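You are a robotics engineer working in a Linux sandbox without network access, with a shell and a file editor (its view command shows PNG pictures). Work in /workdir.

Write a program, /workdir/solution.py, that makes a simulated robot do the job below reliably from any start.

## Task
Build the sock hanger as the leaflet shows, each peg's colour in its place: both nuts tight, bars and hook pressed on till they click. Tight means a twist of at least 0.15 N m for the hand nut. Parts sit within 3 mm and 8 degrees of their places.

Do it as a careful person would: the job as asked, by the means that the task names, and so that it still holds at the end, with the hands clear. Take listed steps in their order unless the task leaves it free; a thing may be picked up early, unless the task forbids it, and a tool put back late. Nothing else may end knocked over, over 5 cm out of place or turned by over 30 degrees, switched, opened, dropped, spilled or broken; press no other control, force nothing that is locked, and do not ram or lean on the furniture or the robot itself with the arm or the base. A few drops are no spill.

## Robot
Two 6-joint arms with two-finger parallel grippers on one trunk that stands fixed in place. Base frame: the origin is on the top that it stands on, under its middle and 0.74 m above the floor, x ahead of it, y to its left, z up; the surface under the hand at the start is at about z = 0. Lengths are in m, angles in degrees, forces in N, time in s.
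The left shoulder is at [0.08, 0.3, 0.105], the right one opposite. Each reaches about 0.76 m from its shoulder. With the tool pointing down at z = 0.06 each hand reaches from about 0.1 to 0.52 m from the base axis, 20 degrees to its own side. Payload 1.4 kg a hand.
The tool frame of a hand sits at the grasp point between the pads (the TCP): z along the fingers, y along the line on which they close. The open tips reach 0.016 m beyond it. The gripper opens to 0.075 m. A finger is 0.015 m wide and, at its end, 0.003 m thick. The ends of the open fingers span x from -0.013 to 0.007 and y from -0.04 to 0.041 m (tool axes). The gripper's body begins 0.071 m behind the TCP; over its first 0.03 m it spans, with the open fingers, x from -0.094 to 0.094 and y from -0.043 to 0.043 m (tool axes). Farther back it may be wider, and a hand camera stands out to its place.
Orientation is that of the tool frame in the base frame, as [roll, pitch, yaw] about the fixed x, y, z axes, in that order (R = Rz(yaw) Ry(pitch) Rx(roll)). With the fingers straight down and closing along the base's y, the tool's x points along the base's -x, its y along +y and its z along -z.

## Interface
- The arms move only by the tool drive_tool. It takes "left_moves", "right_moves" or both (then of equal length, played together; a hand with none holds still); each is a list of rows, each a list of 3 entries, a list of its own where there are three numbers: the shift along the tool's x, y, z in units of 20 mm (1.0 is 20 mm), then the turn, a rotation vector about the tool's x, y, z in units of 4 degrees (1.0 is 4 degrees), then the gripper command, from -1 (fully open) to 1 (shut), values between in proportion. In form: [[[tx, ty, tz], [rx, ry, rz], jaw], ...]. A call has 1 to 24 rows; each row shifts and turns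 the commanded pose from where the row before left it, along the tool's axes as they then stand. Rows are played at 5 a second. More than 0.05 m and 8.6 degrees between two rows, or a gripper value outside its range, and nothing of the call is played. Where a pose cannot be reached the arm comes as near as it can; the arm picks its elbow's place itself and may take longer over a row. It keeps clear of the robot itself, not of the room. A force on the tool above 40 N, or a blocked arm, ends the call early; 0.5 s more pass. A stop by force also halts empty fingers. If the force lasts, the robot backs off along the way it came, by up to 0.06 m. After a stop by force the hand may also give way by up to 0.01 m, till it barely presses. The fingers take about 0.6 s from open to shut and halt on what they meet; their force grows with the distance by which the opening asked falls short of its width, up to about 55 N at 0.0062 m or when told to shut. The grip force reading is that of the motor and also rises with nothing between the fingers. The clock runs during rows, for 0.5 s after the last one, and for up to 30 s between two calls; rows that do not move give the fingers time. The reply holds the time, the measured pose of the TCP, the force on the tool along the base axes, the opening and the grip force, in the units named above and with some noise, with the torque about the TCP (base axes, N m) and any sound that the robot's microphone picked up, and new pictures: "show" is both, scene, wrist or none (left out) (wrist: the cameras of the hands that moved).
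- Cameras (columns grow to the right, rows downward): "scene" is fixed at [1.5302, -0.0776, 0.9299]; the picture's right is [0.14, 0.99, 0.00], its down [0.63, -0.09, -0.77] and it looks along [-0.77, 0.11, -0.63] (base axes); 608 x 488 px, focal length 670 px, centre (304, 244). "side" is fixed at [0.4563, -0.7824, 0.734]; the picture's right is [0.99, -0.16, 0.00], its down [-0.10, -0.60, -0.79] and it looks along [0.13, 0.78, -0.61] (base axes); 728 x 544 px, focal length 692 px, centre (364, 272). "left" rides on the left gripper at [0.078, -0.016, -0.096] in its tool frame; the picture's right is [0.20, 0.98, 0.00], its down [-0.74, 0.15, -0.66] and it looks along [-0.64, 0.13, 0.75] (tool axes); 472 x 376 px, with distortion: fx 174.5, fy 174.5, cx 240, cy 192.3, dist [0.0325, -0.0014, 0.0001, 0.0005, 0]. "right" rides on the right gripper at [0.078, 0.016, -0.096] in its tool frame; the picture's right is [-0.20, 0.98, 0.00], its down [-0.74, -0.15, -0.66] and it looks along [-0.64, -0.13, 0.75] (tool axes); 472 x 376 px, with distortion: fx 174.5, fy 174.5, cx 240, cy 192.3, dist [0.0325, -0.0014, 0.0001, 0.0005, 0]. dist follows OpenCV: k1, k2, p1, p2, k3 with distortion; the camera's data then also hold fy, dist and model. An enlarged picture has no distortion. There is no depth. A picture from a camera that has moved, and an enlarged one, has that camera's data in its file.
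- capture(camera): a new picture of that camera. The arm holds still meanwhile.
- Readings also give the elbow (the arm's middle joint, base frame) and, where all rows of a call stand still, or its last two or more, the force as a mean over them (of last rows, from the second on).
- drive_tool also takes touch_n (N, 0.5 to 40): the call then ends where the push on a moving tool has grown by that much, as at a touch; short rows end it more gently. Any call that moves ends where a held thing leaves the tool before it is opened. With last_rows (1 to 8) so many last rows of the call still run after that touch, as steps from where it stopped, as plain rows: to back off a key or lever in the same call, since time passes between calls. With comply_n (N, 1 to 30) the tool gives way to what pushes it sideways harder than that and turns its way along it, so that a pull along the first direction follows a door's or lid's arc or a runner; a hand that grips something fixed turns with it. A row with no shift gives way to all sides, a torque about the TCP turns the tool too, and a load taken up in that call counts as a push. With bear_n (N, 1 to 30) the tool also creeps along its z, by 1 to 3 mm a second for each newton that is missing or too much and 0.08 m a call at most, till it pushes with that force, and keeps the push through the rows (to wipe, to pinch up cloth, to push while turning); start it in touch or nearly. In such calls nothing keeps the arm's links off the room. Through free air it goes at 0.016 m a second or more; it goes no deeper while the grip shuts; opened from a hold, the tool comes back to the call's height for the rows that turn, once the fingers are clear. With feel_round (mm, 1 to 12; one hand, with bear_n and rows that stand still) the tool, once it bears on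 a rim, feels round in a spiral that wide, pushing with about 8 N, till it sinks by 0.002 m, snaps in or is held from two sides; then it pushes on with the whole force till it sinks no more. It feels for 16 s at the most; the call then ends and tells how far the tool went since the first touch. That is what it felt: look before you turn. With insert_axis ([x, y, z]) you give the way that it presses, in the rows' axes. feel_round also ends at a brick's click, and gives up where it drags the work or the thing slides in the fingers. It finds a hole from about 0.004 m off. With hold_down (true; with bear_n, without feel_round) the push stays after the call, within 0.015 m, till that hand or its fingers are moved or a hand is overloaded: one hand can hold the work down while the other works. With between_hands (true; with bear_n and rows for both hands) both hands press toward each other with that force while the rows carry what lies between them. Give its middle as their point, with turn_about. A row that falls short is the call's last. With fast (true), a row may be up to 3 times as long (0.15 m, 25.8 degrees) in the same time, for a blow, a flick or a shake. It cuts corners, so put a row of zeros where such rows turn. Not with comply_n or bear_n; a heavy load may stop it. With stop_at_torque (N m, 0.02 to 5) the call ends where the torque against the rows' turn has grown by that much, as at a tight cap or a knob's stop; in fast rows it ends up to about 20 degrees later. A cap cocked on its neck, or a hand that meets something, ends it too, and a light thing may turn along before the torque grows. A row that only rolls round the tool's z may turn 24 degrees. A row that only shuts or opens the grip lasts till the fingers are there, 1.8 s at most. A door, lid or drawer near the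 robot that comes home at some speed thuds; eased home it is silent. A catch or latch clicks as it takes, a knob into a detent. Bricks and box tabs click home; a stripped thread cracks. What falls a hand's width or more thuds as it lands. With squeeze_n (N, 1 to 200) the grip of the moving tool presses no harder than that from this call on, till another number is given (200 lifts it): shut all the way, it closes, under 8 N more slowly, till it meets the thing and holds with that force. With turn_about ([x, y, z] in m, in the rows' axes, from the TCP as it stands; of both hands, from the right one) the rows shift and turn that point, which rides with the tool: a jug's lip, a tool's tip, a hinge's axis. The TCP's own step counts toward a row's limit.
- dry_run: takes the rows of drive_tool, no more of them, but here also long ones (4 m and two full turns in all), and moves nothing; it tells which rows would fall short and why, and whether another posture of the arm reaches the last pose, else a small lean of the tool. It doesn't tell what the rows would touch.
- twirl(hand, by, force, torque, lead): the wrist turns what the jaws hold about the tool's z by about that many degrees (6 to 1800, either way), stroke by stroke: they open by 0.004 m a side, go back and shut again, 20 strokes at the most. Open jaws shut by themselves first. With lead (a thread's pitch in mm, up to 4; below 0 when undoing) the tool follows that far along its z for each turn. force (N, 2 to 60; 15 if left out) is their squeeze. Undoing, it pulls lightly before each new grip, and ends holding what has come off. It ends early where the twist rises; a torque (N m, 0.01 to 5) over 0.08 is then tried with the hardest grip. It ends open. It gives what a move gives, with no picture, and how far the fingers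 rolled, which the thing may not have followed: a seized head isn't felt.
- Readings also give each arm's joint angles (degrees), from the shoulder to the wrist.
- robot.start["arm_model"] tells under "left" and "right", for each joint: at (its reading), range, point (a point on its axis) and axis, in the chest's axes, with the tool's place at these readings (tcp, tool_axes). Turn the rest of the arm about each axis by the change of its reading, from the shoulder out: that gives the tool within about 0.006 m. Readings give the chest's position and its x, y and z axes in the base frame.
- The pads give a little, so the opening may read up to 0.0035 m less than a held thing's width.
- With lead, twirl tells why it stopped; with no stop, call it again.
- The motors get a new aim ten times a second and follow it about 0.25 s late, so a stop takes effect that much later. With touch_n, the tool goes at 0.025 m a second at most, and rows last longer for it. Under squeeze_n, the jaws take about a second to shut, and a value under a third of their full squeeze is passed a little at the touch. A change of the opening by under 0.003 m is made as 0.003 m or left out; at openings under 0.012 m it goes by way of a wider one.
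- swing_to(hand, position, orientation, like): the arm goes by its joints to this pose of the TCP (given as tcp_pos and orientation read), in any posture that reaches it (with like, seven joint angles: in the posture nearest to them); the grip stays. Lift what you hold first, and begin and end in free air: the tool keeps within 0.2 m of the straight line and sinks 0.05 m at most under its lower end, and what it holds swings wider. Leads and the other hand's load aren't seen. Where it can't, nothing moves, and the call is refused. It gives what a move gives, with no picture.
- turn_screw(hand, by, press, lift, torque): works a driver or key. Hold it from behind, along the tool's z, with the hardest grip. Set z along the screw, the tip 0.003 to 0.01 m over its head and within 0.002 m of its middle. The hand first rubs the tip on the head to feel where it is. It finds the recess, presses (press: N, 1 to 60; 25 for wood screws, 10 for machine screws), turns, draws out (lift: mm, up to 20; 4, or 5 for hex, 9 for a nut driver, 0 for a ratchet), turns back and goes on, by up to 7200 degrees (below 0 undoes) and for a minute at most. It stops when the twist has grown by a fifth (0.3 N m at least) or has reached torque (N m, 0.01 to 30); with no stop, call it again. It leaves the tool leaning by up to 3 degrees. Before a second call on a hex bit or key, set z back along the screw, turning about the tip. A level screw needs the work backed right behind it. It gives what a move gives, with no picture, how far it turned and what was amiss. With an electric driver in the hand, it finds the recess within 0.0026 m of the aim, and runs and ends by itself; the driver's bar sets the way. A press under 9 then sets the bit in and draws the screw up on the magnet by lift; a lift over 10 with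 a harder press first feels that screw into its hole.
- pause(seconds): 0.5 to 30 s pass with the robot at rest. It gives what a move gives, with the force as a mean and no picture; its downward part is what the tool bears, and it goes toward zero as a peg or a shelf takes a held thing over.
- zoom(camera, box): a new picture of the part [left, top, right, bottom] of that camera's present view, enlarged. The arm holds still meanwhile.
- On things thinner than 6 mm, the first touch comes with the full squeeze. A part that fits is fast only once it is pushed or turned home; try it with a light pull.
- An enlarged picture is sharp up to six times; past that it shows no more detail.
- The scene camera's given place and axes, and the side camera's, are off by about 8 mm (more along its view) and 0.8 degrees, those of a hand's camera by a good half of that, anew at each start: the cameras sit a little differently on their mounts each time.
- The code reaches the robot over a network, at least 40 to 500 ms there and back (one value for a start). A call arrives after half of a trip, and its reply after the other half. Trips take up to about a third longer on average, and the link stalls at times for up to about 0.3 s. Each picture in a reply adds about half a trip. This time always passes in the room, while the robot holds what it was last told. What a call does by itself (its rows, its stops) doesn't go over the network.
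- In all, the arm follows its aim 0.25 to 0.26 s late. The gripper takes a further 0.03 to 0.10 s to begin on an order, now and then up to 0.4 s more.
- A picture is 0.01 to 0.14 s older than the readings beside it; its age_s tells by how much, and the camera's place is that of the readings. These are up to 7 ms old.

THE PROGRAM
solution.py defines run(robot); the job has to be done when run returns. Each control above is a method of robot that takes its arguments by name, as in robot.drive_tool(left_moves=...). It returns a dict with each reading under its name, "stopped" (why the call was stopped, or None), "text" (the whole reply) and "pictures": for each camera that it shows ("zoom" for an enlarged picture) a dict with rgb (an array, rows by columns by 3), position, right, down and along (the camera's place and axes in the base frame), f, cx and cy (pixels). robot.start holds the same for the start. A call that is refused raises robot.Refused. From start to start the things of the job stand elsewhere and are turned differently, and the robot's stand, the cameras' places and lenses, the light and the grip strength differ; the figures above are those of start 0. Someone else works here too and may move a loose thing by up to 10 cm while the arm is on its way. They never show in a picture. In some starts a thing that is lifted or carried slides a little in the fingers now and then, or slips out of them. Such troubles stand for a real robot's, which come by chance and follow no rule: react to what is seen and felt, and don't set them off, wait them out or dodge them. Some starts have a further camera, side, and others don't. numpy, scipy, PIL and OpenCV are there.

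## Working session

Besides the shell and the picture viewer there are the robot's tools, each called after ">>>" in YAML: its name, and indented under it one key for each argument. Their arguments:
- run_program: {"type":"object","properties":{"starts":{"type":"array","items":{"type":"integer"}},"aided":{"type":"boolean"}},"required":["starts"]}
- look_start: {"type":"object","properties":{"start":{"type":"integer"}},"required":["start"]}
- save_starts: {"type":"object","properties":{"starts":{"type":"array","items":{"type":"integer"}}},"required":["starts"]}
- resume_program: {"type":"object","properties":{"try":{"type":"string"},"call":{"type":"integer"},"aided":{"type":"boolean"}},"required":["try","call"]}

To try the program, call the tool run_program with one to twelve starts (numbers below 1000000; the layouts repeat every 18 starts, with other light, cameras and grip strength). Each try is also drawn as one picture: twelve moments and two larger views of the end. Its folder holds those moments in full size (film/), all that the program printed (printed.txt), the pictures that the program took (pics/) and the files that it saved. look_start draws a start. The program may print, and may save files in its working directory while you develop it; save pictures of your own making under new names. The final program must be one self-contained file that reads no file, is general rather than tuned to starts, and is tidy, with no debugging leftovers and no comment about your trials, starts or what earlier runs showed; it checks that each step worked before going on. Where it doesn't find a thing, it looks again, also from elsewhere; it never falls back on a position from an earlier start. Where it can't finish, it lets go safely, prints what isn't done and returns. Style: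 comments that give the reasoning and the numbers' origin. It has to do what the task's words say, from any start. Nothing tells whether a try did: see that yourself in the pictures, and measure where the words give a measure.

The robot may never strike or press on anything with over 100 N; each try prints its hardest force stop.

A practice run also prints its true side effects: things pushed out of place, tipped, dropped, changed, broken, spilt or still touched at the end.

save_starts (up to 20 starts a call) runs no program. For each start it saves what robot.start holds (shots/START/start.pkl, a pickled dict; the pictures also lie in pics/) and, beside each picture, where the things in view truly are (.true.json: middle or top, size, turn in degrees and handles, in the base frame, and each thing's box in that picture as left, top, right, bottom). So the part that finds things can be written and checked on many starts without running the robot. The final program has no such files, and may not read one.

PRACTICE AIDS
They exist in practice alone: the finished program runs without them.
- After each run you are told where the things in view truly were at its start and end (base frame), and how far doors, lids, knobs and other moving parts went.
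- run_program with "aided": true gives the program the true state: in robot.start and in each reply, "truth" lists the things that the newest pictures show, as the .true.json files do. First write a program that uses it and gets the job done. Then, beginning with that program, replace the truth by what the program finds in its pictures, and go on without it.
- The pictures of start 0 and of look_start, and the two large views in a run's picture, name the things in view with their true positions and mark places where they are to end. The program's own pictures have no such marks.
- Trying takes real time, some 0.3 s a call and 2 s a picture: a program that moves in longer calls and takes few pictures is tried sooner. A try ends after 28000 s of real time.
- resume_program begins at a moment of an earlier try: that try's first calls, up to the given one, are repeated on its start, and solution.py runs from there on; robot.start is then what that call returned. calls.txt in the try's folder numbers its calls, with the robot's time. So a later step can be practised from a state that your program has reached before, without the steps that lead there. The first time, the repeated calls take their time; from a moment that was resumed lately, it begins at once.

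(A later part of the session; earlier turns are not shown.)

```bash
cd /workdir; ls; wc -l src/*
```

```text
dev
pics
runs
shots
solution.py
src
start0
view
   102 src/10_math.py
   133 src/20_shape.py
   316 src/30_vision.py
    91 src/40_kinematics.py
   132 src/50_things.py
   304 src/60_arm.py
   202 src/70_cell.py
   411 src/75_finding.py
   482 src/80_handling.py
   213 src/85_job.py
  2386 total
```

```bash
cd /workdir; cat src/80_handling.py
```

```text
# ---------------------------------------------------------------- taking and placing

class Hold:
    """A way to hold a part, in the part's frame: the tool's pose once the jaws are shut (T), while
    they are open (reach) and before it goes in (hover), and the part's width there."""

    def __init__(self, T, width, cost=0.0, reach=None, hover=None):
        self.T, self.width, self.cost = T, width, cost
        self.reach = T if reach is None else reach
        self.hover = shift(z=0.022) @ self.reach @ shift(z=-0.008) if hover is None else hover
        self.opening = max(width + 14 * MM, 0.02)


def fingertip(point, heading, tilt):
    """The tool's pose that has the fingers' lowest corner at this point (mm)."""
    return pose(pointing(heading * DEG, tilt * DEG), point * MM) @ shift(-6 * MM, 0, -TIP * MM)


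def grasp(point, heading, tilt):
    """Steep fingers cover more of a part when their corner lies back a little, flat ones when it lies ahead."""
    return fingertip(point + rot_z(heading * DEG)[:, 0] * 0.2 * (tilt - 45), heading, tilt)


def places(x, y, z, turns=(0, 180)):
    return [pose(rot_z(turn * DEG), np.array([x, y, z]) * MM) for turn in turns]


def holds(point, width, headings, cost=0.0, askew=(0,)):
    """Holds at a point of a part. Coming a little askew adds to the reach; the jaws then turn the part."""
    return [Hold(grasp(point, h, t), width * MM, cost + 0.03 * abs(t - 35) + 0.15 * abs(a), grasp(point, h + a, t))
            for h in headings for a in askew for t in range(11, 72, 3)]


def leaflet_holds():
    """Holds on the board's top edge, with the fingers slanting along it."""
    out = []
    for tilt in range(56, 76, 3):
        for x in range(-40, 41, 10):
            T = pose(pointing(0, tilt * DEG), np.array([x, -BOARD / 2, LEAFLET_SLOPE - 12]) * MM)
            hover = shift(0, -0.003, 0.03) @ T @ pose(rot_y(-5 * DEG) @ rot_z(-12 * DEG))
            out.append(Hold(LEAFLET_BOARD @ T, BOARD * MM, 0.02 * abs(x) + 0.02 * tilt, hover=LEAFLET_BOARD @ hover))
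            out[-1].opening = 0.045
    return out


def bar_holds():
    """Beside the hub, so that the fingers stay clear of the spine, or by an eye where the arm is too short for that."""
    return [hold for side in (-1, 1) for y, width, askew in ((26, 12.9, 6), (37, 12.9, 6), (48, 12.9, 6), (85, 19.7, 18))
            for hold in holds(np.array([0, side * y, 2]), width, [-side * 90], y / 60, range(-askew, askew + 1, 3))]


def peg_holds():
    """The flatter the fingers, the more a pull on them bends the wrist. That can wedge a peg in its slot
    if it tips the peg across its width, where it has least play."""
    point, askew = np.array([0, 0, 2]), (0, -5, 5)
    narrow = holds(point, 13.7, (-90, 90), askew=askew)
    for hold in narrow:
        hold.cost += 0.6 * max(0.0, 121 - lean_of(hold.T) / DEG)
    return narrow + holds(point, 23.6, (0, 180), askew=askew)


def round_holds(floor, width, headings=range(0, 360, 10)):
    return holds(np.array([0, 0, floor]), width, headings)


HOLDS = {'bar': bar_holds(), 'post': round_holds(22, 15), 'nut': round_holds(8, 22), 'leaflet': leaflet_holds(),
         'hook': round_holds(4, 22, [h + turn for h in (0, 180) for turn in range(-30, 31, 10)]),
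         **dict.fromkeys(COLOURS, peg_holds())}


PRESS_HOLDS = {'bar': [Hold(grasp(np.array([0, 0, 5]), heading, tilt), 17 * MM, 0.12 * abs(tilt))
                       for heading in (-90, 90) for tilt in range(-12, 66, 3)], 'hook': HOLDS['hook']}
NUT_OPENING, NUT_HOVER = 0.034, 0.025
APPROACH = 15 * MM
PROUD = {'bar': 7, 'nut': 10, 'hook': 9}  # mm; how far above its place a part may sit before it is driven home
FAIR_COST = dict.fromkeys(COLOURS, 30)  # a dearer way is compared with ways that change the grip


def spine_doubt(part=None):
    """The spine has little play in its cradle, but the weight of one peg rolls it by up to 6 degrees."""
    if part is not None and part.name in COLOURS:
        return spread((0.5, 0.7, 0.7), (2.5, 0.15, 0.1))
    return spread((0.5, 0.3, 0.4), (0.4, 0.15, 0.1))


class Push:
    """An arm that pushes what it grips straight down, at a point, and turns it back if it sits askew."""

    SINKING = 8 * MM  # the foam tray mostly gives way by this much at about 3 N, and then is firm

    def __init__(self, arm, point, askew):
        self.arm, self.start, self.point = arm, shift(*point), apply(inv(arm.hand.T), point)
        self.tool, self.force, self.snapped = pose(rot_z(-askew)) @ inv(self.start) @ arm.hand.T, 0.0, False
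        self.most = arm.strength(arm.q, self.point)

    def sunk(self):
        return self.start[2, 3] - apply(self.arm.hand.T, self.point)[2]

    def to(self, force, rock=(0, 0, 0)):
        arm = self.arm
        sinking = np.clip(self.sunk(), 0, 2 * self.SINKING) if self.force > 3 < force else min(force / 4, 1) * self.SINKING
        self.force = min(force, self.most)
        arm.bear(self.force * UP, self.point)
        reply = arm.nudge(shift(z=-sinking) @ self.start @ pose(rot_exp(rock)) @ self.tool, free=False)
        self.snapped |= 'snap' in reply.get('heard', '')
        say('  push', arm.side, round(self.force, 1), (apply(arm.hand.T, self.point) - self.start[:3, 3]) @ KIT[:3, :3] * 1e3, rot_log((arm.hand.T @ inv(self.tool))[:3, :3]) @ KIT[:3, :3] / DEG, arm.force, (arm.aim - arm.q) / DEG if arm.aim is not None else None)
        if reply['stopped']:
            self.most = max(15, 0.93 * self.force)

    def home(self, fast):
        """The least twist on a push fit makes it bind, so the hand rocks round as the force grows."""
        for step in range(28):
            if not self.snapped and not fast:
                self.to(min(7 + 3 * step, 11 + step), rot_z(2.4 * step)[:, 0] * 2 * DEG)
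        while self.force > 4:
            self.to(max(4, self.force - 8))


class Station:
    """A pose of a part on a base frame, where it can be taken or left. It goes in straight down,
    first meets the base `entry` above that pose, and is let go `drop` above it."""

    def __init__(self, base, goal, entry=0.0, drop=0.0, cost=0.0, part=None):
        self.base, self.goal, self.entry, self.drop, self.cost, self.part = base, goal, entry, drop, cost, part
        self.rise = entry - drop + APPROACH

    def world(self):
        return self.base.world() @ shift(z=self.drop) @ self.goal


def station_of(part):
    """A peg hangs deep in its slot, and whatever is up on the spine may sit on a stud."""
    T = part.world()
    deep = PEG_LENGTH - 7 if part.name in COLOURS and lean_of(T) < 45 * DEG else 15 * (T[2, 3] > 0.08 or part.name == 'leaflet')
    return Station(part.parent, part.T, deep * MM, part=part)


class Handling(Finder):
    # --- planning

    def strain(self, arm, tools):
        """A cost for working at the first of some poses and passing the others, in batches. It grows
        near a joint's stop, and as the elbow straightens, where the hand's height scatters most."""
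        joints = arm.joints(tools)
        margins = np.maximum(arm.kin.margin(joints), 1e-9)
        margin = np.minimum(margins[..., 0], margins.min(-1) + 4 * DEG)
        cost = (6 * DEG / margin) ** 2 + (40 * DEG / (joints[..., 0, 2] - FOREARM_BEND)) ** 2
        return np.where(margins.min(-1) > 1e-9, cost, np.inf)

    def full_strain(self, arm, station, hold, moved):
        """The same for one hold at one station, with a cost for coming near things."""
        T = station.world()
        tool = T @ (hold.reach if station.part else hold.T)
        tools = np.array([tool, T @ hold.hover, shift(z=station.rise) @ tool])
        cost = self.strain(arm, tools)
        if cost == math.inf or (station.part and station.part.shape.gap(apply(hold.T, arm.palm_skin)).min() < 2 * MM):
            return math.inf
        ignore = ([station.part] if station.part else moved) + self.other(arm).bodies()
        gap = self.gaps(arm, arm.joints(tools), hold.opening, ignore, reach=0.012).min()
        return cost + (4 * MM / gap) ** 2 if gap > 0 else math.inf

    def plan(self, parts, ends, arms, holds, relays=()):
        """The cheapest way to bring one of the parts to one of the ends by one of the arms, with up to two
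        changes of grip at the relays. Returns its cost and its first leg: arm, start, hold and end.
        Gaps take long to work out, so this is done only along the way that looks best so far."""
        stations = [station_of(part) for part in parts] + ends + list(relays)
        kinds = np.repeat([0, 1, 2], [len(parts), len(ends), len(relays)])
        grips = list(itertools.product(self.arms, holds))
        Ts = np.array([station.world() for station in stations])[:, None]
        tools = np.where(kinds[:, None, None, None], Ts @ [hold.T for hold in holds], Ts @ [hold.reach for hold in holds])
        cost = np.hstack([self.strain(arm, tools[:, :, None]) + np.where((kinds != 1) | (arm in arms), 0.1, np.inf)[:, None]
                          for arm in self.arms]).astype(np.float32)
        of_station, of_grip = (np.array(costs, np.float32) for costs in ([s.cost for s in stations], [h.cost for _, h in grips]))
        sure = set()
        while len(sure) < 4000:
            to_go, legs = np.where(kinds == 1, of_station, np.inf), []
            for _ in range(3 if len(relays) else 1):
                leaving = cost + to_go[:, None]
                taking = cost + (leaving.min(0) + of_grip)
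                legs.append((taking.min(1), taking.argmin(1), leaving.argmin(0)))
                to_go = np.where(kinds == 2, legs[-1][0] + of_station, np.inf)
            total, last, at = min((leg[0][i], count, i) for count, leg in enumerate(legs) for i in range(len(parts)))
            if total == math.inf:
                break
            way = []
            for _, grip, end in legs[last::-1]:
                way += [(at, grip[at]), (end[grip[at]], grip[at])]
                at = way[-1][0]
            if sure.issuperset(way):
                arm, hold = grips[way[0][1]]
                say('plan', parts[0].name, round(total, 1), len(sure), [(grips[g][0].side, (pose_step(self.tray.T, stations[i].world())[:3] * 1e3).round().tolist(), tilt(inv(KIT) @ stations[i].world() @ grips[g][1].T)[:2]) for i, g in way])
                return total, arm, stations[way[0][0]], hold, stations[way[1][0]]
            for i, grip in set(way) - sure:
                cost[i, grip] = self.full_strain(grips[grip][0], stations[i], grips[grip][1], parts * (len(parts) == 1))
            sure.update(way)
        return (math.inf,)

    def relays(self, name):
        """Free places where a part can be left for another grip: a rack's slot, or anywhere on the mat."""
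        if name in COLOURS:
            taken = [thing.T[:3, 3] for thing in self.things if thing.parent is self.tray]
            return [Station(self.tray, seat @ turn, PEG_LENGTH * MM, 4 * MM, 6) for seat in SEATS[name] for turn in places(0, 0, 0)
                    if np.linalg.norm(taken - seat[:3, 3], axis=1).min() > 0.02]
        Ts = np.array([T for x in range(-340, 341, 40) for y in range(-100, 101, 40) for T in places(x, y, MAT_TOP, range(0, 360, 30))])
        points = (SKINS[name] * (1, 1, 0) + 0.02 * UP) @ Ts[:, :3, :3].transpose(0, 2, 1) + Ts[:, None, :3, 3]
        gap = np.min([thing.shape.gap(apply(inv(thing.world()) @ self.tray.T, points)).min(1) for thing in self.things], 0)
        return [Station(self.tray, T, cost=2.5) for T in Ts[(gap > 0.015) & np.all(np.abs(points[..., :2]) < (0.365, 0.122), (1, 2))]]

    # --- taking

    def attach(self, arm, part, hold):
        """The pads centre the part and square it up; along their faces it stays as it lay."""
        miss = pose_step(part.world() @ hold.reach, arm.hand.T) * (1, 0, 1, 0, 1, 0)
        part.T, part.parent, arm.load, arm.held = inv(step_pose(hold.T, miss)), arm.hand, part, arm.width

    def detach(self, arm, parent):
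        part, arm.load = arm.load, None
        part.T, part.parent = inv(parent.world()) @ part.world(), parent
        arm.bear()

    def carrying(self, arm, T):
        """The tool's pose that has the load at T."""
        return T @ inv(arm.load.T)

    def grip(self, arm, part, hold, squeeze=200):
        self.travel(arm, part.world() @ hold.hover, hold.opening)
        region = cube((part.world() @ hold.T)[:3, 3], 0.06)
        loose = part if part.parent is self.tray else self.spine
        level = lean_of(part.T) < 0.5 * DEG
        loose.cov = spine_doubt() if loose is not part else spread((2, 2, 0.5), (0.3, 0.3, 1.5)) if level else spread(2, 3)
        if not self.keep(self.look(arm, region, [loose], None if level or loose is not part else part), part):
            raise Trouble(f'the {part.name} is not where it was')
        T = part.world() @ hold.reach
        arm.slide(shift(z=5 * MM) @ T)
        self.keep(self.look(arm, region, attempts=2))
        arm.settle(T)
        say('  grip', (arm.hand.T - T)[:3, 3] @ KIT[:3, :3] * 1e3)
        arm.set_jaws(0, squeeze)
        if not -4.2 * MM < arm.width - hold.width < 3 * MM:  # the pads give by up to 3.5 mm
            raise Trouble(f'the jaws did not close on the {part.name}')

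    def take(self, arm, start, hold, light=8):
        """A peg can wedge in its slot and take the tray along. So it is drawn out in a grip so light that it
        can turn between the pads, and by stages; if the hand stays behind, it is let down again."""
        part, stages = start.part, (0.018, 0.036) if start.entry > 0.03 else ()
        self.grip(arm, part, hold, light if stages else 200)
        self.attach(arm, part, hold)
        T = arm.hand.T
        for height in stages:
            arm.slide(shift(z=height) @ T)
            say('  lift', height, (arm.hand.T - T)[:3, 3] @ KIT[:3, :3] * 1e3, pose_step(T, arm.hand.T)[3:] / DEG, arm.force)
            if np.linalg.norm(pose_step(T, arm.hand.T)[3:]) > 4 * DEG:
                arm.slide(T, 0.3, free=False)
                self.detach(arm, start.base)
                raise Trouble(f'the {part.name} sticks in its slot')
        arm.slide(shift(z=start.rise) @ T)
        if stages:
            arm.set_jaws(0, 200)

    # --- placing

    def watch(self, arm, base, point, doubt=1.0, pressed=False):
        """Finds the load in the hand, and the hand against what is to take it."""
        part, holders = arm.load, base.chain()[:-2]
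        base.cov = spread(0.2, (0.1, 0.1, 0.25))
        self.spine.cov = spine_doubt(part) + pressed * spread((0, 0, 1.4), (1, 0.25, 0))
        self.tray.cov = spread((0.2, 0.2, 1.4), 0.05)
        axes = block_diag(part.T[:3, :3], part.T[:3, :3])
        slid = axes.T @ spread((5, 0.5, 5), (1, 9, 1)) @ axes  # it can slide and turn along the pads
        for part.cov, attempts in ((spread(doubt, doubt), 1), (slid + spread(1, 1), 2 if pressed else 4)):
            fit = self.look(arm, cube(point, 0.045), [part] + (holders or [self.tray] * pressed), part, pressed, attempts)
            if fit.agrees() and fit.shows(part, 0.6):
                return fit
            fit.undo()
        raise Trouble(f'the {part.name} is not seen in the hand')

    def enter(self, arm, end):
        """Lowers the load a little way into its place. Each move scatters by about as much as the
        parts have play, so it may take some tries. The arm is so soft that a miss does no harm,
        and a look shows by how much it missed."""
        part, base, aside = arm.load, end.base, np.zeros(2)
        tip = -PEG_LENGTH * MM * UP * (part.name in COLOURS)

        def over(height):
            return self.carrying(arm, base.world() @ shift(*aside, end.entry + height) @ end.goal)

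        def stands():
            return apply(inv(base.world()) @ part.world(), tip) - apply(end.goal, tip) - end.entry * UP

        def peck():
            """Where the load is seen to get. The joints trail by about as much as it is to go in, so the aim is
            lowered till the hand has come down, and again if the load is seen to stick in the very mouth."""
            for depth in (7, 11, 15):
                arm.nudge(over(-depth * MM), free=False)
                read = stands()
                if stands()[2] < -3.5 * MM or depth == 15:
                    fit = self.watch(arm, base, mouth, pressed=True)
                    seen = stands()
                    say('  peck', depth, read * 1e3, 'seen', seen * 1e3, pose_step(base.world() @ end.goal, part.world())[3:] / DEG, 'base', pose_step(fit.priors[-1], fit.free[-1].T) * MMD)
                    fit.undo()
                    if not -3.5 * MM < seen[2] < -0.7 * MM:
                        break
            return seen

        mouth = apply(base.world() @ end.goal, 0.5 * end.entry * UP)
        self.travel(arm, over(APPROACH))
        self.keep(self.watch(arm, base, mouth, 2.5))
        if end.entry == 0:
            return arm.slide(over(-MM), 0.3, free=False)
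        for attempt in range(16):
            arm.nudge(over(7 * MM))
            if attempt % 4 == 0 or part.name in COLOURS:
                self.keep(self.watch(arm, base, mouth))
            say('  over', stands() * 1e3, 'aside', aside * 1e3, 'roll', round(rot_log(self.spine.T[:3, :3])[0] / DEG, 1))
            seen = peck()
            if seen[2] < -3 * MM:
                break
            aside -= np.clip(seen[:2], -3 * MM, 3 * MM) * max(0.6 - 0.1 * attempt, 0.3)
        else:
            raise Trouble(f'the {part.name} did not go in')
        rest = seen[2] + end.entry - end.drop
        if rest > 10 * MM:
            arm.slide(self.carrying(arm, end.world()), 0.3, free=False)
        elif rest > MM:
            arm.nudge(shift(z=-rest) @ arm.hand.T, free=False)
        say('  down', pose_step(base.world() @ end.goal, part.world()) * MMD, arm.force)

    def leave(self, arm, hold, end):
        part = arm.load
        self.enter(arm, end)
        back = arm.hand.T @ inv(hold.T) @ hold.hover
        self.detach(arm, end.base)
        arm.set_jaws(hold.opening)
        part.T = end.goal.copy()
        arm.slide(back)
        self.check(arm, part)

    def check(self, arm, part):
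        """Looks whether a part that was just let go sits about where it is thought to."""
        loose = [self.spine] if self.spine in part.chain() else []
        part.cov, self.spine.cov = spread((1, 1, 4), 1.5) if loose else standing(1.5, 2), spine_doubt(part)
        fit = self.look(arm, cube(apply(part.world(), part.shape.middle), 0.06), [part] + loose, part)
        say(part.name, pose_step(fit.priors[-1 - len(loose)], part.T) * MMD, 'spine', pose_step(shift(z=.088), self.spine.T) * MMD)
        if not self.keep(fit, part):
            raise Trouble(f'the {part.name} is not where it was left')

    def sits(self, part, end):
        """Whether a part is at an end: nuts and push fits stay up on their mates till they are driven home."""
        miss = pose_step(end.base.world() @ end.goal, part.world())
        if part.name == 'nut':
            miss[3:] = lean_of(inv(end.base.world()) @ part.world()), 0, 0
        slack = 3 * MM if end.entry else 8 * MM
        return np.hypot(*miss[:2]) < slack and -4 * MM < miss[2] < PROUD.get(part.name, 3) * MM and np.linalg.norm(miss[3:]) < 8 * DEG

    def back_off(self, arm, opening):
        arm.bear()
        arm.set_jaws(max(opening, arm.width))
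        with contextlib.suppress(Trouble):
            arm.slide(shift(z=0.022) @ arm.hand.T @ shift(z=-0.008))

    def recover(self, arm, hold, start, ends):
        """After a mishap the part is put back if it is still held, and else sought. Returns it."""
        part = start.part
        if arm.load is not None:
            try:
                arm.slide(shift(z=0.015) @ arm.hand.T, 0.3)
                self.leave(arm, hold, Station(start.base, start.goal, start.entry, 4 * MM * (start.entry > 0)))
                return part
            except Trouble as trouble:
                print(trouble)
        if arm.load is not None:
            raise Trouble(f'the {part.name} can neither be placed nor put back')
        self.back_off(arm, hold.opening)
        return self.refind(part, [end.base.world() @ end.goal for end in ends])

    def bring(self, parts, ends, arms=None):
        """Brings one of the parts to one of the ends, whatever goes wrong on the way, and returns it."""
        name, arms = parts[0].name, arms or self.arms
        for _ in range(10):
            way = self.plan(parts, ends, arms, HOLDS[name])
            if way[0] > FAIR_COST.get(name, 8):
                way = self.plan(parts, ends, arms, HOLDS[name], self.relays(name))
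            if len(way) == 1:
                raise Trouble(f'neither arm can take the {name} to its place')
            _, arm, start, hold, end = way
            part = start.part
            try:
                self.rest(self.other(arm))
                self.take(arm, start, hold)
                self.leave(arm, hold, end)
            except Trouble as trouble:
                print(trouble)
                say('TROUBLE', trouble)
                hold.cost += 2  # so that the same mishap isn't met again and again
                part = self.recover(arm, hold, start, ends)
            for end in ends:
                if self.sits(part, end):
                    part.T, part.parent = inv(end.base.world()) @ part.world(), end.base
                    return part
            parts = [part]
        raise Trouble(f'the {name} did not get to its place')

    # --- pressing

    def press_hold(self, arm, part):
        """A hold in which the arm is at ease and strong."""
        def cost(hold):
            strain = self.full_strain(arm, Station(part.parent, part.T, -APPROACH, part=part), hold, [])
            if strain == math.inf:
                return strain
            return strain + hold.cost - 0.5 * arm.strength(arm.joints(part.world() @ hold.T), inv(hold.T)[:3, 3])

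        best, hold = min(((cost(hold), hold) for hold in PRESS_HOLDS[part.name]), key=lambda entry: entry[0])
        if best == math.inf:
            raise Trouble(f'the {arm.side} arm can\'t get at the {part.name} to press it')
        say('press', arm.side, part.name, tilt(hold.T)[:2], round(best, 1), arm.strength(arm.joints(part.world() @ hold.T), inv(hold.T)[:3, 3]))
        return hold

    def press(self, team):
        """Each arm of a team pushes its part home till it snaps; meanwhile the other one bears down
        a little as a counterweight."""
        pushes, holds = {}, {arm: self.press_hold(arm, part) for arm, part in team.items()}
        for arm in self.arms:
            if arm not in team:
                self.rest(arm)
        try:
            for arm, part in team.items():
                self.grip(arm, part, holds[arm])
                pushes[part] = Push(arm, apply(part.world(), 0.005 * UP), wrap(yaw_of(part.T), math.pi))
            for force in (1.5, 4):
                for push in pushes.values():
                    push.to(force)
            for part, push in pushes.items():
                push.home(part in self.fast)
            for force in (1.5, 0):
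                for push in pushes.values():
                    push.to(force)
        finally:
            self.fast |= {part for part, push in pushes.items() if push.snapped}
            for arm in team:
                arm.bear()
                arm.set_jaws(holds[arm].opening)
            for arm in team:
                self.back_off(arm, holds[arm].opening)

    # --- turning

    def stroke(self, arm, nut, stud):
        """The longest clockwise stroke round a nut, as tool poses about the foot of its stud.
        The wrist can't stand upright this far out, so the slanting hand has to swing round the stud."""
        headings = math.degrees(math.atan2(*(stud - arm.kin.base)[1::-1])) + np.arange(90, -91, -3)
        best = []
        for tilt in range(35, 61, 5):
            tools = np.array([grasp(np.array([0, 0, PLATE + 11]), heading, tilt) for heading in headings])
            joints = arm.joints(shift(*stud) @ tools)
            free = (arm.kin.margin(joints) > 5 * DEG) & (joints[:, 2] - FOREARM_BEND > 28 * DEG)
            free &= arm.kin.margin(arm.joints(shift(*stud + NUT_HOVER * UP) @ tools)) > DEG
            if free.any():
                free[free] = self.gaps(arm, joints[free], NUT_OPENING, [nut] + self.other(arm).bodies(), reach=0.012).min(1) > 4 * MM
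            for run in np.split(np.arange(len(tools)), np.nonzero(np.diff(free))[0] + 1):
                if free[run[0]] and len(run) > len(best) + 1:
                    best = tools[run]
        return best

    def turn(self, arm, tools, squeeze, pace, **options):
        """One stroke: grips, turns, opens and swings back. Returns how far it turned, and whether it was stopped."""
        arm.settle(tools[0], 2.5 * MM, 3)
        arm.set_jaws(0, squeeze)
        if abs(arm.width - 0.0205) > 2.5 * MM:
            arm.set_jaws(NUT_OPENING)
            raise Trouble('the jaws did not close on the nut')
        start = arm.hand.T
        arm.bear(1.2 * UP)  # else the scatter in height could lift the light hanger off its cradle
        reply = arm.follow(arm.joints(tools), pace, free=False, **options)
        turned = -yaw_of(arm.hand.T @ inv(start))
        say('  turn', squeeze, round(turned / DEG), arm.width, arm.torque, reply['stopped'], [k for k in reply if k.startswith('stop')])
        arm.bear()
        arm.set_jaws(NUT_OPENING)
        arm.follow(arm.joints(tools[:max(2, round(turned / (3 * DEG)) + 1)][::-1]), 1.25)
        return turned, reply['stopped']
```

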